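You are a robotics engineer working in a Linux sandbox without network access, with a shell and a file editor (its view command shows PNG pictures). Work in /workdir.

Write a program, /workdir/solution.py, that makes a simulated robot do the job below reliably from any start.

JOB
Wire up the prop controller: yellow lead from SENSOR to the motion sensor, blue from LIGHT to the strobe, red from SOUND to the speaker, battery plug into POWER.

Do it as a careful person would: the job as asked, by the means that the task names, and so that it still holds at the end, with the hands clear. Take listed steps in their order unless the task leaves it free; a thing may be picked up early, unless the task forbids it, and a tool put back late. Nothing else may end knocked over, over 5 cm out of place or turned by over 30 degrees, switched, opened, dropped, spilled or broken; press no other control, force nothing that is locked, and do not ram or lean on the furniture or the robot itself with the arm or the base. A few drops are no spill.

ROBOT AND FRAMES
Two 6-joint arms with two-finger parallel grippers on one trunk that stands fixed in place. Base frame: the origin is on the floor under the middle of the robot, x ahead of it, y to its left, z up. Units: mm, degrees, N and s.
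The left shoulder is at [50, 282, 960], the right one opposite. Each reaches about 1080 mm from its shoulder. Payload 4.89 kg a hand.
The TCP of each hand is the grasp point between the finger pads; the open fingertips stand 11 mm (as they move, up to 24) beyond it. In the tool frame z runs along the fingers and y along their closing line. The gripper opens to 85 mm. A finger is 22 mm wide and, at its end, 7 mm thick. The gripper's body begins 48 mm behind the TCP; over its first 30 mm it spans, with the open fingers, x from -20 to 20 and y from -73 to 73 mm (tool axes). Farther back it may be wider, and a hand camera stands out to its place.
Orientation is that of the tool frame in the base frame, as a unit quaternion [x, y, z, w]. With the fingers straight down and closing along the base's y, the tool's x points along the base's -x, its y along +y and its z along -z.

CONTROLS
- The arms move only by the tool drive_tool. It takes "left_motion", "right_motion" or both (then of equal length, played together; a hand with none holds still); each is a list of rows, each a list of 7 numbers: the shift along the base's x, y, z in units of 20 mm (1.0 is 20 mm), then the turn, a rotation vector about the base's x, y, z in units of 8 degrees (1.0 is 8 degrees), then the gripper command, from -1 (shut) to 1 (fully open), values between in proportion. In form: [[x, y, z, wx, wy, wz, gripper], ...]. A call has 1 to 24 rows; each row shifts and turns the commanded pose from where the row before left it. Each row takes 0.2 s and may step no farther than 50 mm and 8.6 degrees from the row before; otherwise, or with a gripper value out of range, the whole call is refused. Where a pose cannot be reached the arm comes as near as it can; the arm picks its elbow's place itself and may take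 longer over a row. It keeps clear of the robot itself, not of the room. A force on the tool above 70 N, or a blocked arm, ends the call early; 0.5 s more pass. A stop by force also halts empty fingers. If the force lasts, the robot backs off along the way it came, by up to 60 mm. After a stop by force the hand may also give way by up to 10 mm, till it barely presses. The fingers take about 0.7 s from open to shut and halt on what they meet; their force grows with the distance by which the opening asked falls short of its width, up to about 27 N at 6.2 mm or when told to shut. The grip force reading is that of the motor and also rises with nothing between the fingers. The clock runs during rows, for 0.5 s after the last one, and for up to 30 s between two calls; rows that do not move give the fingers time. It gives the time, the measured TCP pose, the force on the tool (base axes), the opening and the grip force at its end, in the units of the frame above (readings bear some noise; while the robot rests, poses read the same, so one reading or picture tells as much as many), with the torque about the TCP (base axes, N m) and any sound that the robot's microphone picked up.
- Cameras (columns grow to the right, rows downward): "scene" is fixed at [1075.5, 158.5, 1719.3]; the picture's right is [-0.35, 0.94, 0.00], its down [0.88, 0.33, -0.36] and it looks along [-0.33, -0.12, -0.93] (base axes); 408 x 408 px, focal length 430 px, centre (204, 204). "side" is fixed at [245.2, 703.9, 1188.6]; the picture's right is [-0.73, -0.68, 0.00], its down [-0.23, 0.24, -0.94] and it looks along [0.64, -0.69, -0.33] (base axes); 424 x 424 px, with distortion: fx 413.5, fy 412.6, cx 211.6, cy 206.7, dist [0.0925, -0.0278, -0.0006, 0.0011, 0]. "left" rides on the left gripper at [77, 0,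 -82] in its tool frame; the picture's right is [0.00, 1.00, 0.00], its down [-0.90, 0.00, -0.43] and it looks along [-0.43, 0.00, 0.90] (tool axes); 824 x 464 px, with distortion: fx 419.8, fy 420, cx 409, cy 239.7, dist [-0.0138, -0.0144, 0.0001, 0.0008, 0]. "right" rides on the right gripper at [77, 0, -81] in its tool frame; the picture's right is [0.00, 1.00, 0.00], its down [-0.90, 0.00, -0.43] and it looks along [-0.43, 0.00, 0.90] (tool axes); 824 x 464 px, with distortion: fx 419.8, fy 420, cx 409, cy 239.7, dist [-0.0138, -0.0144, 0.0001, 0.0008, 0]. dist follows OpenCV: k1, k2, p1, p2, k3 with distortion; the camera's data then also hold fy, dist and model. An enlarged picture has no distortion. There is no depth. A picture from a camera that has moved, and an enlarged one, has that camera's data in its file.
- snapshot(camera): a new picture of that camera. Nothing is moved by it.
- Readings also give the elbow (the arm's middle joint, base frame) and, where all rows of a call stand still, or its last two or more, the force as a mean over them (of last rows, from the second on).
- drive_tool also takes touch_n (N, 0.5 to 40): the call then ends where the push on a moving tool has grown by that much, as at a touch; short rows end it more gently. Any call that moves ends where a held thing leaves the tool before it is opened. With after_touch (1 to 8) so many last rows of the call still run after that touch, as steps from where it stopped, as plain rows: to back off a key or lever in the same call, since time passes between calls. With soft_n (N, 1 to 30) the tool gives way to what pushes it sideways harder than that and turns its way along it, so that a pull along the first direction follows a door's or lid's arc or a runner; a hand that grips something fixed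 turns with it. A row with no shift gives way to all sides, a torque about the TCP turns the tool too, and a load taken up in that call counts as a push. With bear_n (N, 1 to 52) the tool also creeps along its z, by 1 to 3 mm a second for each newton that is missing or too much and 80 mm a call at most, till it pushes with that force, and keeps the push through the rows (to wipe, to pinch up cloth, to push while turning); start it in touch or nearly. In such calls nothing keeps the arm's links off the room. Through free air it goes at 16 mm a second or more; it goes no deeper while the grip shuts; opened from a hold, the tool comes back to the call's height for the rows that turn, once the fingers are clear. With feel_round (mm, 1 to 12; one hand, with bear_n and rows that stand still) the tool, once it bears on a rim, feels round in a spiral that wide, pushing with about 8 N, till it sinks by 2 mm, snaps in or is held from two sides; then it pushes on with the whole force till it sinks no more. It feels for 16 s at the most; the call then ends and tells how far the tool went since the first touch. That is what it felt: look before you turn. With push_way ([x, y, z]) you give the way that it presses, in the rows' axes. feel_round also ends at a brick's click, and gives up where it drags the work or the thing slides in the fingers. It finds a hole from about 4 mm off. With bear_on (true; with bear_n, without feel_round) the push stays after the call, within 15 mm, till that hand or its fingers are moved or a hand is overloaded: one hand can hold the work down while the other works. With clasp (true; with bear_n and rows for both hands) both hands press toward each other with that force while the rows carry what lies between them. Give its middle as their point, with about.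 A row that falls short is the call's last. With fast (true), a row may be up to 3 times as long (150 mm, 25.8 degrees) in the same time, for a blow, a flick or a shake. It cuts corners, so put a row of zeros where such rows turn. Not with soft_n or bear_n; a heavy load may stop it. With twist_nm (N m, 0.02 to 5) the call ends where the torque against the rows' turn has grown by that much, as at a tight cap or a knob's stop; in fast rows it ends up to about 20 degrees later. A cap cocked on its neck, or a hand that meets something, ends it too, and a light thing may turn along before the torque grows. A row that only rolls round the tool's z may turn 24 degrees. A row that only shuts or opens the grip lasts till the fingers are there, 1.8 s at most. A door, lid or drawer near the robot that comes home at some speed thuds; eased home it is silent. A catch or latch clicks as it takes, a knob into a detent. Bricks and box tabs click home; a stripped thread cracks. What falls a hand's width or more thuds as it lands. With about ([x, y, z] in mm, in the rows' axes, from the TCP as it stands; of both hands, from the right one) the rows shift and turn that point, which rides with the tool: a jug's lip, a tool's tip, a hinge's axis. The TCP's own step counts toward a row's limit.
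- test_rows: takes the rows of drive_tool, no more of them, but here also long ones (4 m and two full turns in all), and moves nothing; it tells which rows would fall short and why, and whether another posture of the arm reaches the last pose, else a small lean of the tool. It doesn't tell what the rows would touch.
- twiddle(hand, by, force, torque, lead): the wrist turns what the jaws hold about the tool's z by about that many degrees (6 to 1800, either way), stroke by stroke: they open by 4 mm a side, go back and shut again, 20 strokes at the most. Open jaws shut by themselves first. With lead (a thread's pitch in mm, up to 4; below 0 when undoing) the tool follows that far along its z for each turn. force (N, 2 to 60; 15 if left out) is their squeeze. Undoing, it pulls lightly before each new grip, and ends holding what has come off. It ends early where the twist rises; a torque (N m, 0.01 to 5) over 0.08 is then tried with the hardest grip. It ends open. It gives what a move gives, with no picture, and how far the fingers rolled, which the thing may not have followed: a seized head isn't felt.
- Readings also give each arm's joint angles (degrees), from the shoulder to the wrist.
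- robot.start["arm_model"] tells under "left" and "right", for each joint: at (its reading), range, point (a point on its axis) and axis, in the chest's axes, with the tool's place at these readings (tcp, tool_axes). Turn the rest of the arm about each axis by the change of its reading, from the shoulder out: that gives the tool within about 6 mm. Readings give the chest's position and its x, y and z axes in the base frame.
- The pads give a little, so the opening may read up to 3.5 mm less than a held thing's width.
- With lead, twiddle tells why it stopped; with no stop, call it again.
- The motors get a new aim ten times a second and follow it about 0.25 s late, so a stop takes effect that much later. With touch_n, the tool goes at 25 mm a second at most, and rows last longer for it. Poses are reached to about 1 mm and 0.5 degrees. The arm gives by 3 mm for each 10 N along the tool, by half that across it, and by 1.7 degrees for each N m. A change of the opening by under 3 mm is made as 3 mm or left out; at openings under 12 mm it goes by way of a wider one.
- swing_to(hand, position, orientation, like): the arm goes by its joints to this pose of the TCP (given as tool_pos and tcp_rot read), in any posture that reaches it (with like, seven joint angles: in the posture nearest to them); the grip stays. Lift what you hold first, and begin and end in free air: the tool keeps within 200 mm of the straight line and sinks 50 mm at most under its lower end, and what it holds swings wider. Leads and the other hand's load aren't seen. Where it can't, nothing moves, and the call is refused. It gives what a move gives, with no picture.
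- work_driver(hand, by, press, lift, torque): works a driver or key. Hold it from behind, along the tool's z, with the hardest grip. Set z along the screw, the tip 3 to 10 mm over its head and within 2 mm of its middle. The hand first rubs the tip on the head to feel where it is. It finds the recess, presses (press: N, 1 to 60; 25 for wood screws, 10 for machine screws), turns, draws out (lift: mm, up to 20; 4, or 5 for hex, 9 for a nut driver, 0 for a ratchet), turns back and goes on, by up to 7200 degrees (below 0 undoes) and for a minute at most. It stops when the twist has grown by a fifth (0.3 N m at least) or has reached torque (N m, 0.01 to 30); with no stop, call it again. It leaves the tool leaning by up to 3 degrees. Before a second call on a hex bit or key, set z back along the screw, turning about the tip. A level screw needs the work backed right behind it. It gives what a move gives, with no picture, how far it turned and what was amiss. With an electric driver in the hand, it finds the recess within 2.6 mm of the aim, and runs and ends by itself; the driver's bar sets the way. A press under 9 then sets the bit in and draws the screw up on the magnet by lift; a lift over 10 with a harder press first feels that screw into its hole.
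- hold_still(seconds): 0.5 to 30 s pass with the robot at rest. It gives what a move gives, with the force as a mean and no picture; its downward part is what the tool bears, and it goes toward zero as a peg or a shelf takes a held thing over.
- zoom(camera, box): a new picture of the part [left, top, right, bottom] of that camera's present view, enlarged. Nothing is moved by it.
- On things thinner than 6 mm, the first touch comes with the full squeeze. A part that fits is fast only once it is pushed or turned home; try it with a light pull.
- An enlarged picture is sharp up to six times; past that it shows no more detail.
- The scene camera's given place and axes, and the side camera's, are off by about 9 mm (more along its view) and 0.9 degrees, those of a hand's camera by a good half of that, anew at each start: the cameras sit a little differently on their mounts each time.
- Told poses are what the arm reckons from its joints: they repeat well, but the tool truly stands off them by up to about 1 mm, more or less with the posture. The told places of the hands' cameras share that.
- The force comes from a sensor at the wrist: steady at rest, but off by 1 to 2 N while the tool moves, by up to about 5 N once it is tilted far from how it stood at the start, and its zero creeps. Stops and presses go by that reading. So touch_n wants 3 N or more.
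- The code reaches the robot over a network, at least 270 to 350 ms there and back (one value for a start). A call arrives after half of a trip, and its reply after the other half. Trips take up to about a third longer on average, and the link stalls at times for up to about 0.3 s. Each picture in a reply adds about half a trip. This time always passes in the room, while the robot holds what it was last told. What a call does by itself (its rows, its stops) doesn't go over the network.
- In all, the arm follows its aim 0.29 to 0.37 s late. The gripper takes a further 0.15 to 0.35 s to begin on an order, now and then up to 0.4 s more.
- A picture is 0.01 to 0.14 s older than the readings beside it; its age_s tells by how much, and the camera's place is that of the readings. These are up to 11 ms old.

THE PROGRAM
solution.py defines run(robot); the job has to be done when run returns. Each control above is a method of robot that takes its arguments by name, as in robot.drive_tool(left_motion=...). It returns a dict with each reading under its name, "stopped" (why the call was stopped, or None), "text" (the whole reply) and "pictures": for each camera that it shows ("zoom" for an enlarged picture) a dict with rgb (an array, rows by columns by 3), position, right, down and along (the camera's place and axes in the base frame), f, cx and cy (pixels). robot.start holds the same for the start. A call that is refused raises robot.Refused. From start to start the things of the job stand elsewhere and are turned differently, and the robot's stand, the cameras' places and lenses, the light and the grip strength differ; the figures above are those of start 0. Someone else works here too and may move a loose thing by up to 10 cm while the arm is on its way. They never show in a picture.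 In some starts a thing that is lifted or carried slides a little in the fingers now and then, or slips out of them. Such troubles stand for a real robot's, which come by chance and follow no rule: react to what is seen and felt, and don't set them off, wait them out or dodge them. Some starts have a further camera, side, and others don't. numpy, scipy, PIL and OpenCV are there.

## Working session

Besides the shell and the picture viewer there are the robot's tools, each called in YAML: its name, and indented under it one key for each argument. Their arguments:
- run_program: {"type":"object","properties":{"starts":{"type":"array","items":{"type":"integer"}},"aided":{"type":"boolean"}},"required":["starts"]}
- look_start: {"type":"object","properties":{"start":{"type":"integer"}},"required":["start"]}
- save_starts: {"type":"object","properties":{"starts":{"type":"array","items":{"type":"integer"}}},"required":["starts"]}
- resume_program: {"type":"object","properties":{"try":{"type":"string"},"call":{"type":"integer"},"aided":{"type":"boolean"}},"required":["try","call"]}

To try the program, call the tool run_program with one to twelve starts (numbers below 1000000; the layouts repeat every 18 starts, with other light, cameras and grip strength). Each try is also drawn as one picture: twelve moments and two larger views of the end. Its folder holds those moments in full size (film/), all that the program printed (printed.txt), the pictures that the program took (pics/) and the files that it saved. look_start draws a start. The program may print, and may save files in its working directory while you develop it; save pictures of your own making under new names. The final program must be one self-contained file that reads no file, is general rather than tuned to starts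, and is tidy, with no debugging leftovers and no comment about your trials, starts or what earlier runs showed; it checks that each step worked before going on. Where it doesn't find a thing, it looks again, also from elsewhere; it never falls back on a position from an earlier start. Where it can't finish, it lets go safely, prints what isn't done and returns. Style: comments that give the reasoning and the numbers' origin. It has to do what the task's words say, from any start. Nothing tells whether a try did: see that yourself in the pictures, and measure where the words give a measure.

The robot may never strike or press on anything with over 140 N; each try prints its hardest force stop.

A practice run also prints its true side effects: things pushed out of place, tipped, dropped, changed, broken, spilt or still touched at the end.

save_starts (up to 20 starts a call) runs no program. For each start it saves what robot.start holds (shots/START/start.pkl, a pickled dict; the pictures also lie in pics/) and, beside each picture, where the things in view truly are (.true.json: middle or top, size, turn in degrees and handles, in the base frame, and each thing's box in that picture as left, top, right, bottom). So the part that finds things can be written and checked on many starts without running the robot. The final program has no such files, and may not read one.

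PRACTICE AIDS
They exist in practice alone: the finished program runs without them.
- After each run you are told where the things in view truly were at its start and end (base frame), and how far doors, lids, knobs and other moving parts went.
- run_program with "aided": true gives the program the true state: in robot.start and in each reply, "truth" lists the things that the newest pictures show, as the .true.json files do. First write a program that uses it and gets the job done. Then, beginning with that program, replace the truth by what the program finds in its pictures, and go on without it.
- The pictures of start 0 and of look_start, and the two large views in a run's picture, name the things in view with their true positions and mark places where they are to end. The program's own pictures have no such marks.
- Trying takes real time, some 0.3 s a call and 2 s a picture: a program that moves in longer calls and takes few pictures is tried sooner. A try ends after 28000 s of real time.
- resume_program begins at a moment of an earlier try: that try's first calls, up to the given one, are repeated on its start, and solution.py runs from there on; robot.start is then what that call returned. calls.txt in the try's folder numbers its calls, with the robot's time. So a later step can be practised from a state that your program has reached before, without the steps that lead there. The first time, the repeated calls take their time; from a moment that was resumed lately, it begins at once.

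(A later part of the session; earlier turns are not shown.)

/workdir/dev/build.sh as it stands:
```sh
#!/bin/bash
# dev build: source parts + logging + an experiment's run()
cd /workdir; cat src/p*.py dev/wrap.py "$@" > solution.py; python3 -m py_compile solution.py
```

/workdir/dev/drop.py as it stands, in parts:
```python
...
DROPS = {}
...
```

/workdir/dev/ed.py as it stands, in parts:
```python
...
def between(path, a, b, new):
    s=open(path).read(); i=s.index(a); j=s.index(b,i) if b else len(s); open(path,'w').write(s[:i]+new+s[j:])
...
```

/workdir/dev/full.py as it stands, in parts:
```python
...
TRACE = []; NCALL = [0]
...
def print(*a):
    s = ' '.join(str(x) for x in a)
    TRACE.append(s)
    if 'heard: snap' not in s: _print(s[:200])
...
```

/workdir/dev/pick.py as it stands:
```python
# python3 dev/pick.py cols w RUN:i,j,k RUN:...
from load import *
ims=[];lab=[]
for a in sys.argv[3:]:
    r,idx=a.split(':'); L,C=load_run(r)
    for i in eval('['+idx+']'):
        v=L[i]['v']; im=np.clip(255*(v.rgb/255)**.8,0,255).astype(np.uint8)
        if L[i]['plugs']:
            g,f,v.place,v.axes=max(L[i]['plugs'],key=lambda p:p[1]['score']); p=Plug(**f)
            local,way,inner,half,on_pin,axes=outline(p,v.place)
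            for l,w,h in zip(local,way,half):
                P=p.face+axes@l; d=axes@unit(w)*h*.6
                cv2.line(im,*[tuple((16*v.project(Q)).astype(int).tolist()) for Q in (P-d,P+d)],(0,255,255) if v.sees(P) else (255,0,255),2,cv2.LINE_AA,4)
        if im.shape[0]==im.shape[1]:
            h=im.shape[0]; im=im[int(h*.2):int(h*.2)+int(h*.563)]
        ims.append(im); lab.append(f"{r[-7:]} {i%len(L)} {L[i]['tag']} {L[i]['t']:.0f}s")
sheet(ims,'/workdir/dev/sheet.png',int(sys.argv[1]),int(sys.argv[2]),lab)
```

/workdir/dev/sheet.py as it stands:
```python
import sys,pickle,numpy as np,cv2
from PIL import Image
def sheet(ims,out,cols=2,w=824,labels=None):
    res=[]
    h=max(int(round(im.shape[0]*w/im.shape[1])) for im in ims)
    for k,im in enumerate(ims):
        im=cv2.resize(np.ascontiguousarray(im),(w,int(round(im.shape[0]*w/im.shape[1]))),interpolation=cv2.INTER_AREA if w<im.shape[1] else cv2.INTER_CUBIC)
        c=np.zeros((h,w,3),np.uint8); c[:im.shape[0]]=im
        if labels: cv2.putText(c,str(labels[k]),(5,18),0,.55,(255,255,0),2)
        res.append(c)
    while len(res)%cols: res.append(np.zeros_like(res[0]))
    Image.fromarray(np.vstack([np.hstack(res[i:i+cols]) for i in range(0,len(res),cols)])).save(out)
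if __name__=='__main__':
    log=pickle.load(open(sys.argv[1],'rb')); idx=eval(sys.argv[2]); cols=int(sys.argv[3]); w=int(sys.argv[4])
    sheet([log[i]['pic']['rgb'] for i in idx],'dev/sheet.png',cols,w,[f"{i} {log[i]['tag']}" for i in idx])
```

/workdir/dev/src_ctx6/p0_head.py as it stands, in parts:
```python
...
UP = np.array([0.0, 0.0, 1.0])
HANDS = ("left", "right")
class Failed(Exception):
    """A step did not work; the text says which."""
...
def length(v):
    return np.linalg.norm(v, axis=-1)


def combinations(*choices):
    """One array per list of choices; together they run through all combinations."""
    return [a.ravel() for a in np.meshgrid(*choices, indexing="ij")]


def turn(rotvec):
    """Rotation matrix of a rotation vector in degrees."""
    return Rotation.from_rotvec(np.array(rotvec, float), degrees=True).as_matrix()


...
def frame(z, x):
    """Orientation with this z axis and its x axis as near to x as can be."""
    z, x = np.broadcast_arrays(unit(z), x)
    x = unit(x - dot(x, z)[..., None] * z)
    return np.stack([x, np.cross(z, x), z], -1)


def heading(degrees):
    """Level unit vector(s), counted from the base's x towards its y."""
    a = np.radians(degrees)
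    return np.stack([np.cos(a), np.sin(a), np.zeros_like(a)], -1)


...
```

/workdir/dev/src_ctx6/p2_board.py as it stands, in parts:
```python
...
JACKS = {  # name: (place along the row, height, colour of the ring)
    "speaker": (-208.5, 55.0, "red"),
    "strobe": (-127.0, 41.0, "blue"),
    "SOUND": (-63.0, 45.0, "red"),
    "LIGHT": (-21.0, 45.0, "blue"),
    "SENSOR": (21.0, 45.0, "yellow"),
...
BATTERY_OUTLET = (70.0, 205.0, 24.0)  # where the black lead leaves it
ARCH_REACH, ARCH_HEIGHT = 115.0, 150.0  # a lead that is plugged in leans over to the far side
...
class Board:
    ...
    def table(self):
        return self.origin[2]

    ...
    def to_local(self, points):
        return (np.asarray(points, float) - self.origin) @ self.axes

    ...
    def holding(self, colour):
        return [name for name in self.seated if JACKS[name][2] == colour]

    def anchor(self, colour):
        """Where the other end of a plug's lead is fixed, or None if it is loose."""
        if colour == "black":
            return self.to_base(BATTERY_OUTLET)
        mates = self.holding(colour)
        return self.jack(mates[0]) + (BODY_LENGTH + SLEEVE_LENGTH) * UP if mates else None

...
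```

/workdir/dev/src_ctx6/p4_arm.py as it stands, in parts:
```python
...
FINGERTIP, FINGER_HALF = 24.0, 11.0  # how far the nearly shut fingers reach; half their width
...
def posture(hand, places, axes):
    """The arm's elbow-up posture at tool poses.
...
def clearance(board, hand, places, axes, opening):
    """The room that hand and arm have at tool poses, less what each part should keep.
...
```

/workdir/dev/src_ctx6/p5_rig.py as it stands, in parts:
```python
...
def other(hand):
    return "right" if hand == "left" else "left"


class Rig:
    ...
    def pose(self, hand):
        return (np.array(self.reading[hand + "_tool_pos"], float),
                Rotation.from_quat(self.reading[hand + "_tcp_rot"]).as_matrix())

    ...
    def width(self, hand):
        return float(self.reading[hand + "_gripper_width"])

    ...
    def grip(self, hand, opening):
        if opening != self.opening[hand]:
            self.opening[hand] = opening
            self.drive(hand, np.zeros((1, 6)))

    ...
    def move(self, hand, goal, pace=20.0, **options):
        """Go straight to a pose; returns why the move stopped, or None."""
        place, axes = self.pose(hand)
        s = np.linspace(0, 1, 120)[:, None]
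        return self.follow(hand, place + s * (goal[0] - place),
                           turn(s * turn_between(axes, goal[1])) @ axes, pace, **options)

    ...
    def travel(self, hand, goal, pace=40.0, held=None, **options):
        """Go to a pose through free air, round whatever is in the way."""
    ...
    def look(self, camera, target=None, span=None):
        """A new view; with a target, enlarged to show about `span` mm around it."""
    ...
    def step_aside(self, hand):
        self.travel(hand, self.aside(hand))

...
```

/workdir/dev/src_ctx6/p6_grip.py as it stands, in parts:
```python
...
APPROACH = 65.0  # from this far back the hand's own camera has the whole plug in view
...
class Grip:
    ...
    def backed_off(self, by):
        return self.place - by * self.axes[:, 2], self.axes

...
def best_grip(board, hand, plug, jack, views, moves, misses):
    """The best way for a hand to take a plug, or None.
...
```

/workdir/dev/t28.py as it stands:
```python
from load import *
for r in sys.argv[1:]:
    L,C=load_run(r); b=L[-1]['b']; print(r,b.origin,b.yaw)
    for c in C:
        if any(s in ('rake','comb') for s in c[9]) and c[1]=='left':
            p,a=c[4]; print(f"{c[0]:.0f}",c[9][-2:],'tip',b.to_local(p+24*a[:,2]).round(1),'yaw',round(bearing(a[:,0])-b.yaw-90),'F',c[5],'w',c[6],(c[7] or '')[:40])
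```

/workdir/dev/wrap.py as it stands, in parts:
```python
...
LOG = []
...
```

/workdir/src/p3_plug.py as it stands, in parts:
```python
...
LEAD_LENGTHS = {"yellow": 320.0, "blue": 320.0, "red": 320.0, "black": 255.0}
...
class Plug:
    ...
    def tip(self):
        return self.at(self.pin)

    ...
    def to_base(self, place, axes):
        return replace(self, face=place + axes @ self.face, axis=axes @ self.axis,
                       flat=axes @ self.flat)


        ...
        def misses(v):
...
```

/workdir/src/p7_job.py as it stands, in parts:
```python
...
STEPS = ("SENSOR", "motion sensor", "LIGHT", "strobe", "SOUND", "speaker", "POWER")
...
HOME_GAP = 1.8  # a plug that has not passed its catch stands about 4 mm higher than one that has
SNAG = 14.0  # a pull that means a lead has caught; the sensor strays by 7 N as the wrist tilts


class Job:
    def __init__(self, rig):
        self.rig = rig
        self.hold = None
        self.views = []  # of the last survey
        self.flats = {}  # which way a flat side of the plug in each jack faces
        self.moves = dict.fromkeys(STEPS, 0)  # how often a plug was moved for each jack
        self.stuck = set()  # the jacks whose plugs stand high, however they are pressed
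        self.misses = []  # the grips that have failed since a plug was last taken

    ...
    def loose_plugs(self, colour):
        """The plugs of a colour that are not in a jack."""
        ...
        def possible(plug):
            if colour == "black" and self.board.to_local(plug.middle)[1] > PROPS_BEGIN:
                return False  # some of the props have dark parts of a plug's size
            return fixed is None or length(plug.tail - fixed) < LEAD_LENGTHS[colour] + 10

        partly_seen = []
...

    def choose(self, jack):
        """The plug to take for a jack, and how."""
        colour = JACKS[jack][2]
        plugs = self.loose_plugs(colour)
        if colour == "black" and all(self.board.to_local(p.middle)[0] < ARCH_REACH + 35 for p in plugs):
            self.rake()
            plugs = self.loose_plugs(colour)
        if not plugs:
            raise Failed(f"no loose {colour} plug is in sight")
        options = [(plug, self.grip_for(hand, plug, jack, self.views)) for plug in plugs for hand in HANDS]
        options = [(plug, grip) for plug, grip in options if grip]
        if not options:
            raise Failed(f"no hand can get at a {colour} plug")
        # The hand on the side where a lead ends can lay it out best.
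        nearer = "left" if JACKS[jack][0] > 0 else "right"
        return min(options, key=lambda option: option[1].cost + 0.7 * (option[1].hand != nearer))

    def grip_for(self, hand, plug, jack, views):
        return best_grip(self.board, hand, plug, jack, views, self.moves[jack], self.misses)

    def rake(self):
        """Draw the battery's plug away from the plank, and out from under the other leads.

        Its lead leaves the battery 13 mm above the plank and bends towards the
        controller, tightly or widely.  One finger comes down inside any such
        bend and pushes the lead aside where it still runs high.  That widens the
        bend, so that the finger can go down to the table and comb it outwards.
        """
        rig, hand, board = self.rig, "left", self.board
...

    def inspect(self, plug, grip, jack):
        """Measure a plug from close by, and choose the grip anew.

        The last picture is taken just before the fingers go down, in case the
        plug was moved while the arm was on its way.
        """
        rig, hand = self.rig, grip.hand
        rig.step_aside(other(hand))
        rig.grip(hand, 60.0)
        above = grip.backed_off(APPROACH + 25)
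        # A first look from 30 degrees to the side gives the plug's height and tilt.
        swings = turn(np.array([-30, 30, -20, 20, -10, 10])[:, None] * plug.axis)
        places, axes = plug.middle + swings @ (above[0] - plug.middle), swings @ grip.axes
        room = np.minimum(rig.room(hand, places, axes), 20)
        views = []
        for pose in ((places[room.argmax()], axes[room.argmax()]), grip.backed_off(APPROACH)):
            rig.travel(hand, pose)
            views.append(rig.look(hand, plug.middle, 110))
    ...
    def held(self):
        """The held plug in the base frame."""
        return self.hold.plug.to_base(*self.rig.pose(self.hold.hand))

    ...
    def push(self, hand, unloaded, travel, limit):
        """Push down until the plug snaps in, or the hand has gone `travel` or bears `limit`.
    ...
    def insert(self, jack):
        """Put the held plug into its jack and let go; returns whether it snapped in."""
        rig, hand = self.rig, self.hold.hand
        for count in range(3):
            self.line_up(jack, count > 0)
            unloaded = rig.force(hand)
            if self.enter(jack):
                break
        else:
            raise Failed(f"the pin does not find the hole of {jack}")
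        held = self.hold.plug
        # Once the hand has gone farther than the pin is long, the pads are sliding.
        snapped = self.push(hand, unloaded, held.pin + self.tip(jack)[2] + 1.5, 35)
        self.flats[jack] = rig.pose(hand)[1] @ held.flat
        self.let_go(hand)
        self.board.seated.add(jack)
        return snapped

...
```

View /workdir/dev/sheet.png

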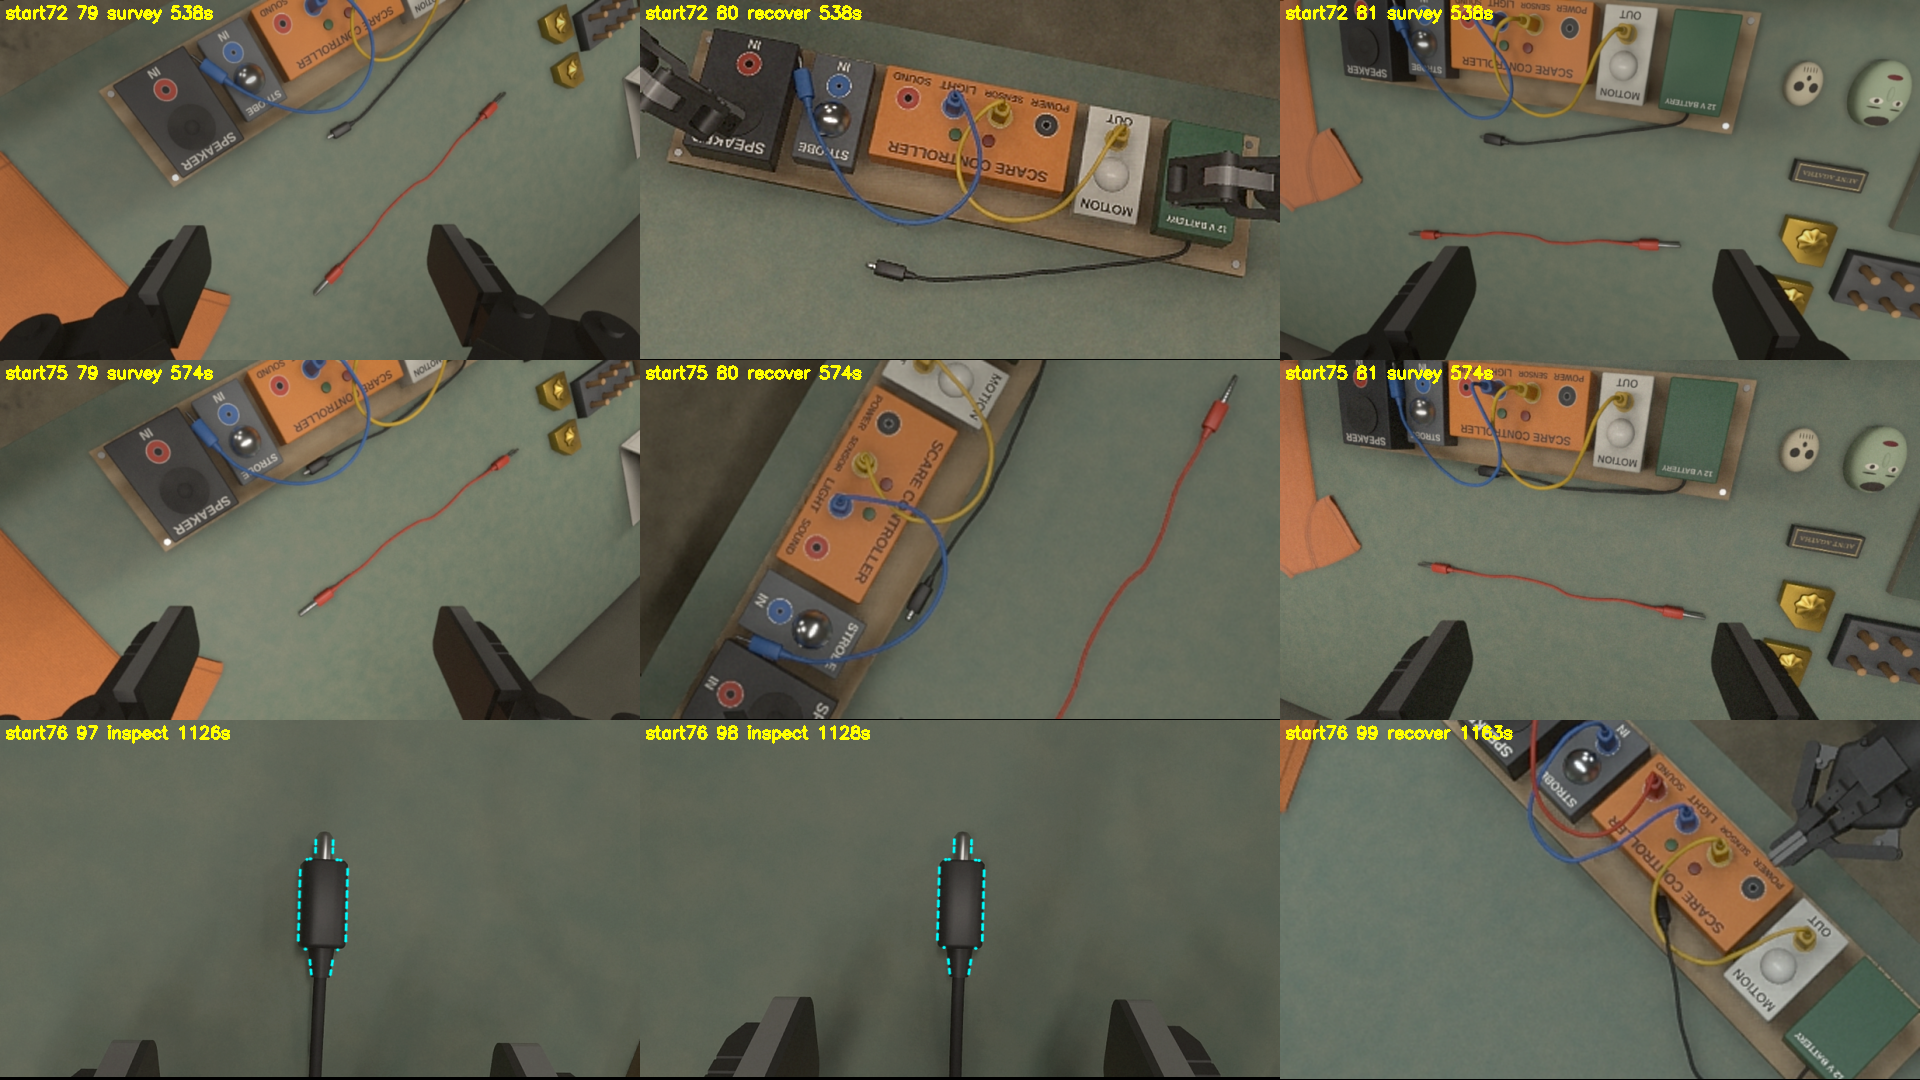

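```bash
cd /workdir/dev; python3 t28.py 020_start76 | cut -c1-130 | tail -24; python3 pick.py 3 640 020_start76:102,105,106
```

```text
1080 ['rake', 'grip'] tip [124.8 221.3   1.1] yaw 40 F [-1.9 -1.4 -0.3] w 16.0 
1085 ['move', 'follow'] tip [199.7 178.2   0.5] yaw 0 F [-3.1  0.7 -0.3] w 16.0 
1091 ['move', 'follow'] tip [200.   59.1   0.8] yaw 0 F [-1.4  0.2 -1.4] w 16.0 
1095 ['move', 'follow'] tip [190.8  59.9  79.9] yaw 0 F [-0.5 -0.3 -1.1] w 16.0 
1195 ['rake', 'grip'] tip [103.9 172.3 309.9] yaw -265 F [-0.3  0.2  0. ] w 40.0 
1199 ['travel', 'follow'] tip [103.1 162.5  75. ] yaw 0 F [-0.4  0.5 -0.4] w 40.0 
1204 ['move', 'follow'] tip [104.5 162.4  12.6] yaw 0 F [-0.7 -0.6 -0.7] w 40.0 
1206 ['move', 'follow'] tip [117.8 163.   13. ] yaw 0 F [-1.1 -0.1 -0.8] w 40.0 
1208 ['move', 'follow'] tip [117.3 189.4  13. ] yaw 0 F [-0.4 -0.5 -0.4] w 40.0 
1210 ['move', 'follow'] tip [124.2 220.9  12.9] yaw 40 F [-1.6 -1.6 -0.7] w 40.0 
1214 ['move', 'follow'] tip [124.3 220.7  -2.2] yaw 40 F [-0.6 -0.5  0.4] w 40.0 
1215 ['move', 'follow'] tip [124.6 221.6   0.6] yaw 40 F [-0.3 -0.8 -1.1] w 40.0 
1217 ['rake', 'grip'] tip [124.4 221.4   0.9] yaw 40 F [-2.4 -1.6 -0.5] w 16.0 
1221 ['move', 'follow'] tip [180.  188.6  -0.2] yaw 9 F [-3.4 -0.1 -0.9] w 16.5 stopped in row 8 (left hand): the force 
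1255 ['rake', 'grip'] tip [104.3 171.6 309.4] yaw -265 F [-0.8 -0.6 -0.5] w 40.5 
1259 ['travel', 'follow'] tip [104.3 163.3  75.4] yaw 0 F [-1.  -0.4 -0.3] w 40.5 
1263 ['move', 'follow'] tip [104.5 163.2  11. ] yaw 0 F [-0.4 -0.2 -1. ] w 40.5 
1265 ['move', 'follow'] tip [116.6 162.3  12.8] yaw 0 F [-1.5 -0.2 -0.1] w 40.5 
1268 ['move', 'follow'] tip [118.  190.   13.2] yaw 0 F [-1.2 -0.9 -1. ] w 40.5 
1270 ['move', 'follow'] tip [123.4 221.   13.4] yaw 41 F [-1.4 -1.8 -1.1] w 40.5 
1274 ['move', 'follow'] tip [124.2 220.9  -2.2] yaw 40 F [-1.6 -1.9 -0.1] w 40.5 stopped in row 12 (left hand): the force
1275 ['move', 'follow'] tip [125.  221.3   1.1] yaw 40 F [-2.2 -2.  -0.2] w 40.5 
1277 ['rake', 'grip'] tip [125.  221.2   1.1] yaw 40 F [-1.2 -0.9 -0.2] w 16.0 
1281 ['move', 'follow'] tip [182.5 185.9  -0.1] yaw 7 F [-4.5 -0.7 -0.1] w 15.5 stopped in row 9 (left hand): the force 
```

View /workdir/dev/sheet.png

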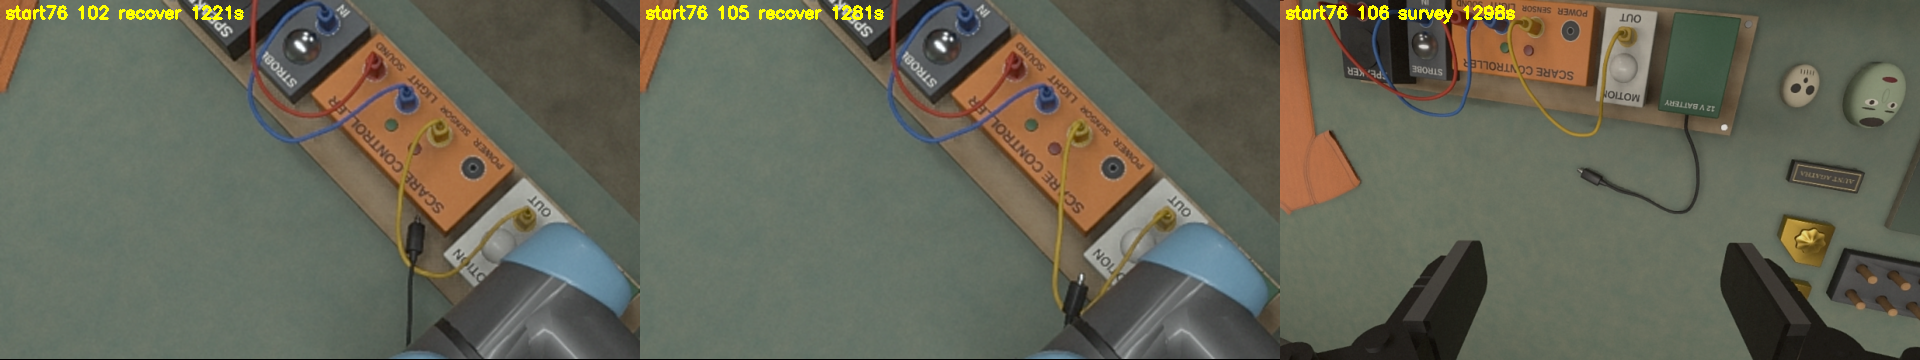

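```bash
cd /workdir; python3 - <<'E'
import sys; sys.path.insert(0,'dev'); from ed import *
sub(P7,'''            return fixed is None or length(plug.tail - fixed) < LEAD_LENGTHS[colour] + 10
''','''            # Next to the fixed end, a bend of the lead can look as thick as a plug.
            return fixed is None or 45 < length(plug.middle - fixed) < LEAD_LENGTHS[colour] + 35
''')
between(P7,'    def choose(self, jack):','    def inspect(self, plug, grip, jack):','''    def choose(self, jack):
        """The plug to take for a jack, and how."""
        board, colour = self.board, JACKS[jack][2]

        def grips(plugs):
            pairs = [(plug, self.grip_for(hand, plug, jack, self.views)) for plug in plugs for hand in HANDS]
            return [(plug, grip) for plug, grip in pairs if grip]

        plugs = self.loose_plugs(colour)
        options = grips(plugs)
        if all(board.to_local(plug.middle)[0] < ARCH_REACH + 35 for plug in plugs):
            if colour == "black":  # by now it lies under the other leads
                rake_battery_lead(self.rig)
                options = grips(self.loose_plugs(colour))
            elif board.holding(colour) and (not options or len(self.misses) > 2):
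                self.misses.clear()
                rake_bight(self.rig, jack)
                options = grips(self.loose_plugs(colour))
        if not options:
            raise Failed(f"no loose {colour} plug is in sight and within reach")
        # The hand on the side where a lead ends can lay it out best.
        nearer = "left" if JACKS[jack][0] > 0 else "right"
        return min(options, key=lambda option: option[1].cost + 0.7 * (option[1].hand != nearer))

    def grip_for(self, hand, plug, jack, views):
        return best_grip(self.board, hand, plug, jack, views, self.moves[jack], self.misses)

''')
between(P7,'        above = grip.backed_off(APPROACH + 25)','        views = []\n        for pose in ((places','''        # A first look from up to 30 degrees to the side gives the plug's height and tilt.
        swing, back = combinations((-30, 30, -20, 20, -10, 10), (APPROACH + 25, APPROACH))
        swings = turn(swing[:, None] * plug.axis)
        axes = swings @ grip.axes
        places = plug.middle + swings @ (grip.place - plug.middle) - back[:, None] * axes[..., 2]
        room = np.minimum(rig.room(hand, places, axes), 20) - 1000 * (posture(hand, places, axes).slack < 3)
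''')
sub(P7,'''        # Once the hand has gone farther than the pin is long, the pads are sliding.
        snapped = self.push(hand, unloaded, held.pin + self.tip(jack)[2] + 1.5, 35)
''','''        # Held by its round edge, and so narrower than its 14 mm, a plug would spring
        # out of the jaws under a firm push.  It is only stood in the hole, and pressed later.
        limit = 35 if rig.width(hand) > 13.4 else 8
        # Once the hand has gone farther than the pin is long, the pads are sliding.
        snapped = self.push(hand, unloaded, held.pin + self.tip(jack)[2] + 1.5, limit)
''')
sub(P7,'''SNAG = 14.0  # a pull that means a lead has caught; the sensor strays by 7 N as the wrist tilts
''','')
open('src/p6b_rake.py','w').write('''# ---------------------------------------------------------------- raking a plug out

SNAG = 14.0  # a pull that means a lead has caught; the sensor strays by 7 N as the wrist tilts


def comb(rig, hand, stops, pace):
    for stop in stops:
        if rig.move(hand, stop, pace, touch_n=SNAG):
            raise Failed("the lead has caught on something")


def tip_height(rig, hand):
    """Of the shut fingers' tips above the table, while they point down."""
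    return rig.pose(hand)[0][2] - FINGERTIP - rig.board.table


def rake_battery_lead(rig):
    """Draw the battery's plug away from the plank, and out from under the other leads.

    Its lead leaves the battery 13 mm above the plank and bends towards the
    controller, tightly or widely.  One finger comes down inside any such bend
    and pushes the lead aside where it still runs high.  That widens the bend,
    so that the finger can go down to the table and comb it outwards.
    """
    hand, board = "left", rig.board

    def over(x, y, height, yaw=0, point=(0, 0)):
        axes = frame(-UP, heading(board.yaw + 90 + yaw))
        return board.to_base([x, y, height]) - axes @ [*point, FINGERTIP], axes

    rig.step_aside(other(hand))
    rig.grip(hand, 40.0)
    # That finger's leading edge; its back just clears the battery, and its tip the plank.
    edge = (FINGER_HALF, -20)
    rig.travel(hand, over(84, 174, 75, 0, edge))
    rig.move(hand, over(84, 174, 12, 0, edge), 4, touch_n=5)
    comb(rig, hand, [over(97, 174, 13, 0, edge), over(97, 200, 13, 0, edge), over(102, 217, 13, 40, edge)], 5)
    rig.move(hand, over(102, 217, -3, 40, edge), 1.5, touch_n=3)
    # Closing makes the fingers 1.3 mm longer; they should then just clear the table.
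    height = tip_height(rig, hand) + 3.6
    rig.move(hand, over(102, 217, height, 40, edge), 3)
    rig.grip(hand, 16.0)
    # Stop 45 mm short of the plug, as far out as the arm reaches.
    outlet_x, outlet_y, _ = BATTERY_OUTLET
    ends = [(x, outlet_y - np.sqrt(195 ** 2 - (x - outlet_x) ** 2)) for x in range(220, 160, -10)]
    x, y = next((end for end in ends if posture(hand, *over(*end, height)).slack > 6), ends[-1])
    comb(rig, hand, [over(x, 178, height), over(x, y, height), over(x - 10, y, 80)], 10)


def rake_bight(rig, jack):
    """Draw out a plug that has fallen among the boxes on its way to a lead's second jack.

    The lead then loops from its first jack to the far side and back.  The shut
    fingers come down inside that loop, follow the boxes' outline down to the
    table, and take the loop with them.
    """
    board = rig.board
    y = 0.6 * JACKS[jack][0] + 0.4 * board.to_local(board.anchor(JACKS[jack][2]))[1]
    hand = "left" if board.to_base([0, y, 0])[1] > 0 else "right"

    def over(x, height, lean=0):
        axes = turn(-lean * board.axes[:, 1]) @ frame(-UP, -board.axes[:, 0])
        return board.to_base([x, y, height]) - FINGERTIP * axes[:, 2], axes

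    height = ARCH_HEIGHT + 20
    rig.step_aside(other(hand))
    rig.travel(hand, over(50, height))
    rig.grip(hand, 0.0)
    for x in range(50, 126, 15):
        comb(rig, hand, [over(x, height)], 5)
        free = (h for h in (2, 14, 50, 60, 80) if clearance(board, hand, *over(x, h), 0) > 1)
        rig.move(hand, over(x, next(free, height)), 4, touch_n=4)
        height = tip_height(rig, hand) + 1
    # Leaning adds to the arm's reach, and dips the fingers' corner by 4 mm.
    x = next((x for x in range(230, 160, -10) if posture(hand, *over(x, 60, 20)).slack > 6), 160)
    comb(rig, hand, [over(x, height + 4, 20), over(x - 15, 60, 20)], 10)


''')
E
ls src; cat src/p*.py > /tmp/all.py; grep -n "^# -----" /tmp/all.py; cat > dev/t32.py <<'E'
from load import *
for ox in (680,730):
  for oy in (-25,50,125):
    b=Board(np.array([ox,oy,740.]),0.)
    for jack,seated in (('motion sensor',STEPS[:1]),('strobe',STEPS[:3]),('speaker',STEPS[:5])):
        b.seated=set(seated)
        y=0.6*JACKS[jack][0]+0.4*b.to_local(b.anchor(JACKS[jack][2]))[1]; hand="left" if b.to_base([0,y,0])[1]>0 else "right"
        def over(x,h,lean=0):
            axes=turn(-lean*b.axes[:,1])@frame(-UP,-b.axes[:,0]); return b.to_base([x,y,h])-FINGERTIP*axes[:,2],axes
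        hs=[next((h for h in (2,14,50,60,80) if clearance(b,hand,*over(x,h),0)>1),None) for x in range(50,126,15)]
        x=next((x for x in range(230,160,-10) if posture(hand,*over(x,60,20)).slack>6),160)
        print(ox,oy,jack,hand,hs,x,'slack',[int(posture(hand,*p).slack) for p in (over(50,170),over(125,2),over(x,7,20))],'room',[round(float(clearance(b,hand,*over(125+(x-125)*s,3+4*s,20*s),0)),1) for s in (.3,.6,1)],over(x,7,20)[1][:,2])
E
cd dev; python3 t32.py
```

```text
p0_head.py
p1_cam.py
p2_board.py
p3_plug.py
p4_arm.py
p5_rig.py
p6_grip.py
p6b_rake.py
p7_job.py
p8_run.py
39:# ---------------------------------------------------------------- geometry
127:# ---------------------------------------------------------------- pictures
223:# ---------------------------------------------------------------- the board
454:# ---------------------------------------------------------------- plugs
741:# ---------------------------------------------------------------- the arms' shape
866:# ---------------------------------------------------------------- moving and looking
1116:# ---------------------------------------------------------------- choosing poses
1349:# ---------------------------------------------------------------- raking a plug out
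1427:# ---------------------------------------------------------------- the job
680 -25 motion sensor left [50, 50, 14, 14, 2, 2] 230 slack [133, 98, 82] room [3.1, 3.1, 3.2] [ 0.34  0.   -0.94]
680 -25 strobe right [50, 50, 14, 14, 2, 2] 230 slack [154, 119, 102] room [3.1, 3.1, 3.2] [ 0.34  0.   -0.94]
680 -25 speaker right [50, 50, 50, 50, 2, 2] 230 slack [178, 142, 125] room [3.1, 3.1, 3.2] [ 0.34  0.   -0.94]
680 50 motion sensor left [50, 50, 14, 14, 2, 2] 230 slack [164, 129, 111] room [3.1, 3.1, 3.2] [ 0.34  0.   -0.94]
680 50 strobe right [50, 50, 14, 14, 2, 2] 230 slack [121, 87, 71] room [3.1, 3.1, 3.2] [ 0.34  0.   -0.94]
680 50 speaker right [50, 50, 50, 50, 2, 2] 230 slack [151, 116, 98] room [3.1, 3.1, 3.2] [ 0.34  0.   -0.94]
680 125 motion sensor left [50, 50, 14, 14, 2, 2] 230 slack [189, 153, 135] room [3.1, 3.1, 3.2] [ 0.34  0.   -0.94]
680 125 strobe left [50, 50, 14, 14, 2, 2] 230 slack [124, 90, 73] room [3.1, 3.1, 3.2] [ 0.34  0.   -0.94]
680 125 speaker right [50, 50, 50, 50, 2, 2] 230 slack [117, 83, 66] room [3.1, 3.1, 3.2] [ 0.34  0.   -0.94]
730 -25 motion sensor left [50, 50, 14, 14, 2, 2] 230 slack [90, 53, 36] room [3.1, 3.1, 3.2] [ 0.34  0.   -0.94]
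730 -25 strobe right [50, 50, 14, 14, 2, 2] 230 slack [110, 72, 55] room [3.1, 3.1, 3.2] [ 0.34  0.   -0.94]
730 -25 speaker right [50, 50, 50, 50, 2, 2] 230 slack [133, 94, 76] room [3.1, 3.1, 3.2] [ 0.34  0.   -0.94]
730 50 motion sensor left [50, 50, 14, 14, 2, 2] 230 slack [120, 81, 64] room [3.1, 3.1, 3.2] [ 0.34  0.   -0.94]
730 50 strobe right [50, 50, 14, 14, 2, 2] 230 slack [79, 42, 25] room [3.1, 3.1, 3.2] [ 0.34  0.   -0.94]
730 50 speaker right [50, 50, 50, 50, 2, 2] 230 slack [107, 69, 51] room [3.1, 3.1, 3.2] [ 0.34  0.   -0.94]
730 125 motion sensor left [50, 50, 14, 14, 2, 2] 230 slack [143, 104, 86] room [3.1, 3.1, 3.2] [ 0.34  0.   -0.94]
730 125 strobe left [50, 50, 14, 14, 2, 2] 230 slack [81, 44, 28] room [3.1, 3.1, 3.2] [ 0.34  0.   -0.94]
730 125 speaker right [50, 50, 50, 50, 2, 2] 230 slack [74, 38, 21] room [3.1, 3.1, 3.2] [ 0.34  0.   -0.94]
```

```bash
cd /workdir; cat > dev/drop2.py <<'E'

def _plan(job):
    if not DROPS:
        DROPS.update({'motion sensor': 'hover', 'strobe': 'hover', 'speaker': 'hover'})
        R.seed(int(job.rig.robot.start['pictures']['scene']['rgb'].sum()))
R = random.Random(0)
_push = Job.push
def push(self, hand, unloaded, travel, limit):
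    if limit == 35 and R.random() < .5: limit = 8; TRACE.append('GENTLE')
    return _push(self, hand, unloaded, travel, limit)
Job.push = push
_bight = rake_bight
def rake_bight(rig, jack):
    print('BIGHT', jack)
    try: _bight(rig, jack)
    finally:
        rig.look('scene', rig.board.to_base([100,0,50]), 560); TRACE.append(f'bight done #{len(LOG)}')
_choose = Job.choose
FORCED = set()
def choose(self, jack):
    if jack in DROPS and DROPS[jack] is None and jack not in FORCED:
        FORCED.add(jack); self.misses += [Grip('left', np.zeros(3), np.eye(3), 0, False, 0)] * 3
    return _choose(self, jack)
Job.choose = choose
E
dev/build.sh dev/full.py dev/drop.py dev/drop2.py
```

```text
(no output)
```

run_program:
  starts: [72,75,97,101,102,107]

```text
start 72: the program crashed; ended at 0 s after 0 calls; force stops 0; side effects: none; picture: runs/021_start72/film.png
truly, at the start (base frame, mm): red lead middle [1024.0, 86.0, 743.0]; red plug middle [986.0, 275.0, 747.0], turned 103.0 degrees; red plug middle [1061.0, -102.0, 747.0], turned 106.0 degrees; yellow lead middle [956.0, 196.0, 743.0]; yellow plug middle [969.0, 380.0, 747.0], turned 86.0 degrees; yellow plug middle [943.0, 13.0, 747.0], turned 81.0 degrees; blue lead middle [874.0, 125.0, 743.0]; blue plug middle [884.0, 309.0, 747.0], turned 88.0 degrees; blue plug middle [863.0, -58.0, 747.0], turned 86.0 degrees; black lead middle [845.0, 169.0, 752.0]; black plug middle [877.0, 24.0, 747.0], turned 123.0 degrees; pumpkin t-shirt middle [897.0, -465.0, 742.0], its own corners (two of the hem, then the upper outer ends) [[692.0, -616.0, 742.0], [692.0, -314.0, 743.0], [998.0, -235.0, 743.0], [998.0, -695.0, 743.0]], the middle of its top edge [1077.0, -465.0, 742.0], 100% lying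 open; skull crest middle [757.0, 395.0, 751.0], turned -90.0 degrees
truly, at the end (base frame, mm): red lead middle [1024.0, 86.0, 743.0]; red plug middle [986.0, 275.0, 747.0], turned 103.0 degrees; red plug middle [1061.0, -102.0, 747.0], turned 106.0 degrees; yellow lead middle [956.0, 196.0, 743.0]; yellow plug middle [969.0, 380.0, 747.0], turned 86.0 degrees; yellow plug middle [943.0, 13.0, 747.0], turned 81.0 degrees; blue lead middle [874.0, 125.0, 743.0]; blue plug middle [884.0, 309.0, 747.0], turned 88.0 degrees; blue plug middle [863.0, -58.0, 747.0], turned 86.0 degrees; black lead middle [845.0, 169.0, 752.0]; black plug middle [877.0, 24.0, 747.0], turned 123.0 degrees; pumpkin t-shirt middle [897.0, -465.0, 742.0], its own corners (two of the hem, then the upper outer ends) [[692.0, -616.0, 742.0], [692.0, -314.0, 743.0], [998.0, -235.0, 743.0], [998.0, -695.0, 743.0]], the middle of its top edge [1077.0, -465.0, 742.0], 100% lying open; skull crest middle [757.0, 395.0, 751.0], turned -90.0 degrees
Traceback (most recent call last):
  File "solution.py", line 2037, in <module>
    _wrap('rake', lambda s, o: s.rig.look('scene', s.board.to_base([100,0,50]), 560) and 'raked')
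    ~~~~~^^^^^^^^^^^^^^^^^^^^^^^^^^^^^^^^^^^^^^^^^^^^^^^^^^^^^^^^^^^^^^^^^^^^^^^^^^^^^^^^^^^^^^^^
  File "solution.py", line 2021, in _wrap
    f = getattr(Job, name)
AttributeError: type object 'Job' has no attribute 'rake'. Did you mean: 'take'?

start 75: the program crashed; ended at 0 s after 0 calls; force stops 0; side effects: none; picture: runs/021_start75/film.png
truly, at the start (base frame, mm): red lead middle [988.0, 168.0, 743.0]; red plug middle [982.0, 360.0, 747.0], turned 93.0 degrees; red plug middle [993.0, -24.0, 747.0], turned 97.0 degrees; yellow lead middle [946.0, 114.0, 743.0]; yellow plug middle [942.0, 298.0, 747.0], turned 92.0 degrees; yellow plug middle [950.0, -70.0, 747.0], turned 87.0 degrees; blue lead middle [855.0, 14.0, 743.0]; blue plug middle [832.0, 196.0, 747.0], turned 76.0 degrees; blue plug middle [878.0, -169.0, 747.0], turned 96.0 degrees; black lead middle [832.0, 217.0, 754.0]; black plug middle [832.0, 70.0, 747.0], turned 84.0 degrees; pumpkin t-shirt middle [897.0, -415.0, 742.0], its own corners (two of the hem, then the upper outer ends) [[692.0, -566.0, 742.0], [692.0, -264.0, 743.0], [998.0, -185.0, 743.0], [998.0, -645.0, 743.0]], the middle of its top edge [1077.0, -415.0, 742.0], 100% lying open; skull crest middle [757.0, 445.0, 751.0], turned -90.0 degrees; pale face middle [757.0, 520.0, 756.0], turned -90.0 degrees; name plate middle [852.0, 500.0, 746.0], turned -90.0 degrees
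truly, at the end (base frame, mm): red lead middle [988.0, 168.0, 743.0]; red plug middle [982.0, 360.0, 747.0], turned 93.0 degrees; red plug middle [993.0, -24.0, 747.0], turned 97.0 degrees; yellow lead middle [946.0, 114.0, 743.0]; yellow plug middle [942.0, 298.0, 747.0], turned 92.0 degrees; yellow plug middle [950.0, -70.0, 747.0], turned 87.0 degrees; blue lead middle [855.0, 14.0, 743.0]; blue plug middle [832.0, 196.0, 747.0], turned 76.0 degrees; blue plug middle [878.0, -169.0, 747.0], turned 96.0 degrees; black lead middle [832.0, 217.0, 754.0]; black plug middle [832.0, 70.0, 747.0], turned 84.0 degrees; pumpkin t-shirt middle [897.0, -415.0, 742.0], its own corners (two of the hem, then the upper outer ends) [[692.0, -566.0, 742.0], [692.0, -264.0, 743.0], [998.0, -185.0, 743.0], [998.0, -645.0, 743.0]], the middle of its top edge [1077.0, -415.0, 742.0], 100% lying open; skull crest middle [757.0, 445.0, 751.0], turned -90.0 degrees; pale face middle [757.0, 520.0, 756.0], turned -90.0 degrees; name plate middle [852.0, 500.0, 746.0], turned -90.0 degrees
Traceback (most recent call last):
  File "solution.py", line 2037, in <module>
    _wrap('rake', lambda s, o: s.rig.look('scene', s.board.to_base([100,0,50]), 560) and 'raked')
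    ~~~~~^^^^^^^^^^^^^^^^^^^^^^^^^^^^^^^^^^^^^^^^^^^^^^^^^^^^^^^^^^^^^^^^^^^^^^^^^^^^^^^^^^^^^^^^
  File "solution.py", line 2021, in _wrap
    f = getattr(Job, name)
AttributeError: type object 'Job' has no attribute 'rake'. Did you mean: 'take'?

start 97: the program crashed; ended at 0 s after 0 calls; force stops 0; side effects: none; picture: runs/021_start97/film.png
truly, at the start (base frame, mm): red lead middle [878.0, -37.0, 743.0]; red plug middle [930.0, 148.0, 747.0], turned 77.0 degrees; red plug middle [828.0, -222.0, 747.0], turned 79.0 degrees; yellow lead middle [888.0, 153.0, 743.0]; yellow plug middle [877.0, 337.0, 747.0], turned 95.0 degrees; yellow plug middle [898.0, -31.0, 747.0], turned 91.0 degrees; blue lead middle [812.0, 123.0, 743.0]; blue plug middle [829.0, 306.0, 747.0], turned 88.0 degrees; blue plug middle [795.0, -60.0, 747.0], turned 83.0 degrees; black lead middle [804.0, 236.0, 747.0]; black plug middle [826.0, 92.0, 747.0], turned 89.0 degrees; skull crest middle [707.0, 445.0, 751.0], turned -90.0 degrees; pale face middle [707.0, 520.0, 756.0], turned -90.0 degrees; name plate middle [802.0, 500.0, 746.0], turned -90.0 degrees; gold corner block middle [887.0, 500.0, 751.0], turned -90.0 degrees; dowel middle [904.0, 571.0, 765.0], turned -90.0 degrees
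truly, at the end (base frame, mm): red lead middle [878.0, -37.0, 743.0]; red plug middle [930.0, 148.0, 747.0], turned 77.0 degrees; red plug middle [828.0, -222.0, 747.0], turned 79.0 degrees; yellow lead middle [888.0, 153.0, 743.0]; yellow plug middle [877.0, 337.0, 747.0], turned 95.0 degrees; yellow plug middle [898.0, -31.0, 747.0], turned 91.0 degrees; blue lead middle [812.0, 123.0, 743.0]; blue plug middle [829.0, 306.0, 747.0], turned 88.0 degrees; blue plug middle [795.0, -60.0, 747.0], turned 83.0 degrees; black lead middle [804.0, 236.0, 747.0]; black plug middle [826.0, 92.0, 747.0], turned 89.0 degrees; skull crest middle [707.0, 445.0, 751.0], turned -90.0 degrees; pale face middle [707.0, 520.0, 756.0], turned -90.0 degrees; name plate middle [802.0, 500.0, 746.0], turned -90.0 degrees; gold corner block middle [887.0, 500.0, 751.0], turned -90.0 degrees; dowel middle [904.0, 571.0, 765.0], turned -90.0 degrees
Traceback (most recent call last):
  File "solution.py", line 2037, in <module>
    _wrap('rake', lambda s, o: s.rig.look('scene', s.board.to_base([100,0,50]), 560) and 'raked')
    ~~~~~^^^^^^^^^^^^^^^^^^^^^^^^^^^^^^^^^^^^^^^^^^^^^^^^^^^^^^^^^^^^^^^^^^^^^^^^^^^^^^^^^^^^^^^^
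  File "solution.py", line 2021, in _wrap
    f = getattr(Job, name)
AttributeError: type object 'Job' has no attribute 'rake'. Did you mean: 'take'?

start 101: the program crashed; ended at 0 s after 0 calls; force stops 0; side effects: none; picture: runs/021_start101/film.png
truly, at the start (base frame, mm): red lead middle [937.0, 68.0, 743.0]; red plug middle [967.0, 258.0, 747.0], turned 82.0 degrees; red plug middle [908.0, -122.0, 747.0], turned 86.0 degrees; yellow lead middle [865.0, 238.0, 743.0]; yellow plug middle [833.0, 420.0, 747.0], turned 103.0 degrees; yellow plug middle [897.0, 57.0, 747.0], turned 115.0 degrees; blue lead middle [871.0, 33.0, 746.0]; blue plug middle [980.0, 171.0, 747.0], turned -83.0 degrees; blue plug middle [830.0, -141.0, 747.0], turned 116.0 degrees; black lead middle [807.0, 250.0, 746.0]; black plug middle [813.0, 108.0, 747.0], turned 89.0 degrees; skull crest middle [707.0, 445.0, 751.0], turned -90.0 degrees; pale face middle [707.0, 520.0, 756.0], turned -90.0 degrees; name plate middle [802.0, 500.0, 746.0], turned -90.0 degrees; gold corner block middle [887.0, 500.0, 751.0], turned -90.0 degrees; painted portrait middle [762.0, 645.0, 753.0], turned -90.0 degrees
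truly, at the end (base frame, mm): red lead middle [937.0, 68.0, 743.0]; red plug middle [967.0, 258.0, 747.0], turned 82.0 degrees; red plug middle [908.0, -122.0, 747.0], turned 86.0 degrees; yellow lead middle [865.0, 238.0, 743.0]; yellow plug middle [833.0, 420.0, 747.0], turned 103.0 degrees; yellow plug middle [897.0, 57.0, 747.0], turned 115.0 degrees; blue lead middle [871.0, 33.0, 746.0]; blue plug middle [980.0, 171.0, 747.0], turned -83.0 degrees; blue plug middle [830.0, -141.0, 747.0], turned 116.0 degrees; black lead middle [807.0, 250.0, 746.0]; black plug middle [813.0, 108.0, 747.0], turned 89.0 degrees; skull crest middle [707.0, 445.0, 751.0], turned -90.0 degrees; pale face middle [707.0, 520.0, 756.0], turned -90.0 degrees; name plate middle [802.0, 500.0, 746.0], turned -90.0 degrees; gold corner block middle [887.0, 500.0, 751.0], turned -90.0 degrees; painted portrait middle [762.0, 645.0, 753.0], turned -90.0 degrees
Traceback (most recent call last):
  File "solution.py", line 2037, in <module>
    _wrap('rake', lambda s, o: s.rig.look('scene', s.board.to_base([100,0,50]), 560) and 'raked')
    ~~~~~^^^^^^^^^^^^^^^^^^^^^^^^^^^^^^^^^^^^^^^^^^^^^^^^^^^^^^^^^^^^^^^^^^^^^^^^^^^^^^^^^^^^^^^^
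  File "solution.py", line 2021, in _wrap
    f = getattr(Job, name)
AttributeError: type object 'Job' has no attribute 'rake'. Did you mean: 'take'?

start 102: the program crashed; ended at 0 s after 0 calls; force stops 0; side effects: none; picture: runs/021_start102/film.png
truly, at the start (base frame, mm): red lead middle [956.0, -47.0, 743.0]; red plug middle [1010.0, 137.0, 747.0], turned 75.0 degrees; red plug middle [901.0, -231.0, 747.0], turned 79.0 degrees; yellow lead middle [921.0, 41.0, 743.0]; yellow plug middle [965.0, 220.0, 747.0], turned 77.0 degrees; yellow plug middle [878.0, -138.0, 747.0], turned 72.0 degrees; blue lead middle [823.0, -19.0, 743.0]; blue plug middle [863.0, 161.0, 747.0], turned 79.0 degrees; blue plug middle [782.0, -198.0, 747.0], turned 76.0 degrees; black lead middle [786.0, 132.0, 746.0]; black plug middle [784.0, -13.0, 747.0], turned 82.0 degrees; skull crest middle [707.0, 345.0, 751.0], turned -90.0 degrees; pale face middle [707.0, 420.0, 756.0], turned -90.0 degrees; name plate middle [802.0, 400.0, 746.0], turned -90.0 degrees; gold corner block middle [887.0, 400.0, 751.0], turned -90.0 degrees; painted portrait middle [762.0, 545.0, 753.0], turned -90.0 degrees
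truly, at the end (base frame, mm): red lead middle [956.0, -47.0, 743.0]; red plug middle [1010.0, 137.0, 747.0], turned 75.0 degrees; red plug middle [901.0, -231.0, 747.0], turned 79.0 degrees; yellow lead middle [921.0, 41.0, 743.0]; yellow plug middle [965.0, 220.0, 747.0], turned 77.0 degrees; yellow plug middle [878.0, -138.0, 747.0], turned 72.0 degrees; blue lead middle [823.0, -19.0, 743.0]; blue plug middle [863.0, 161.0, 747.0], turned 79.0 degrees; blue plug middle [782.0, -198.0, 747.0], turned 76.0 degrees; black lead middle [786.0, 132.0, 746.0]; black plug middle [784.0, -13.0, 747.0], turned 82.0 degrees; skull crest middle [707.0, 345.0, 751.0], turned -90.0 degrees; pale face middle [707.0, 420.0, 756.0], turned -90.0 degrees; name plate middle [802.0, 400.0, 746.0], turned -90.0 degrees; gold corner block middle [887.0, 400.0, 751.0], turned -90.0 degrees; painted portrait middle [762.0, 545.0, 753.0], turned -90.0 degrees
Traceback (most recent call last):
  File "solution.py", line 2037, in <module>
    _wrap('rake', lambda s, o: s.rig.look('scene', s.board.to_base([100,0,50]), 560) and 'raked')
    ~~~~~^^^^^^^^^^^^^^^^^^^^^^^^^^^^^^^^^^^^^^^^^^^^^^^^^^^^^^^^^^^^^^^^^^^^^^^^^^^^^^^^^^^^^^^^
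  File "solution.py", line 2021, in _wrap
    f = getattr(Job, name)
AttributeError: type object 'Job' has no attribute 'rake'. Did you mean: 'take'?

start 107: the program crashed; ended at 0 s after 0 calls; force stops 0; side effects: none; picture: runs/021_start107/film.png
truly, at the start (base frame, mm): red lead middle [979.0, 129.0, 743.0]; red plug middle [986.0, 321.0, 747.0], turned 89.0 degrees; red plug middle [971.0, -63.0, 747.0], turned 93.0 degrees; yellow lead middle [828.0, 70.0, 744.0]; yellow plug middle [789.0, 249.0, 747.0], turned -179.0 degrees; yellow plug middle [897.0, -99.0, 747.0], turned 35.0 degrees; blue lead middle [848.0, 12.0, 743.0]; blue plug middle [872.0, 193.0, 747.0], turned 102.0 degrees; blue plug middle [825.0, -169.0, 747.0], turned 96.0 degrees; black lead middle [783.0, 213.0, 752.0]; black plug middle [799.0, 66.0, 747.0], turned 117.0 degrees; skull crest middle [707.0, 445.0, 751.0], turned -90.0 degrees; pale face middle [707.0, 520.0, 756.0], turned -90.0 degrees
truly, at the end (base frame, mm): red lead middle [979.0, 129.0, 743.0]; red plug middle [986.0, 321.0, 747.0], turned 89.0 degrees; red plug middle [971.0, -63.0, 747.0], turned 93.0 degrees; yellow lead middle [828.0, 70.0, 744.0]; yellow plug middle [789.0, 249.0, 747.0], turned -179.0 degrees; yellow plug middle [897.0, -99.0, 747.0], turned 35.0 degrees; blue lead middle [848.0, 12.0, 743.0]; blue plug middle [872.0, 193.0, 747.0], turned 102.0 degrees; blue plug middle [825.0, -169.0, 747.0], turned 96.0 degrees; black lead middle [783.0, 213.0, 752.0]; black plug middle [799.0, 66.0, 747.0], turned 117.0 degrees; skull crest middle [707.0, 445.0, 751.0], turned -90.0 degrees; pale face middle [707.0, 520.0, 756.0], turned -90.0 degrees
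Traceback (most recent call last):
  File "solution.py", line 2037, in <module>
    _wrap('rake', lambda s, o: s.rig.look('scene', s.board.to_base([100,0,50]), 560) and 'raked')
    ~~~~~^^^^^^^^^^^^^^^^^^^^^^^^^^^^^^^^^^^^^^^^^^^^^^^^^^^^^^^^^^^^^^^^^^^^^^^^^^^^^^^^^^^^^^^^
  File "solution.py", line 2021, in _wrap
    f = getattr(Job, name)
AttributeError: type object 'Job' has no attribute 'rake'. Did you mean: 'take'?
```

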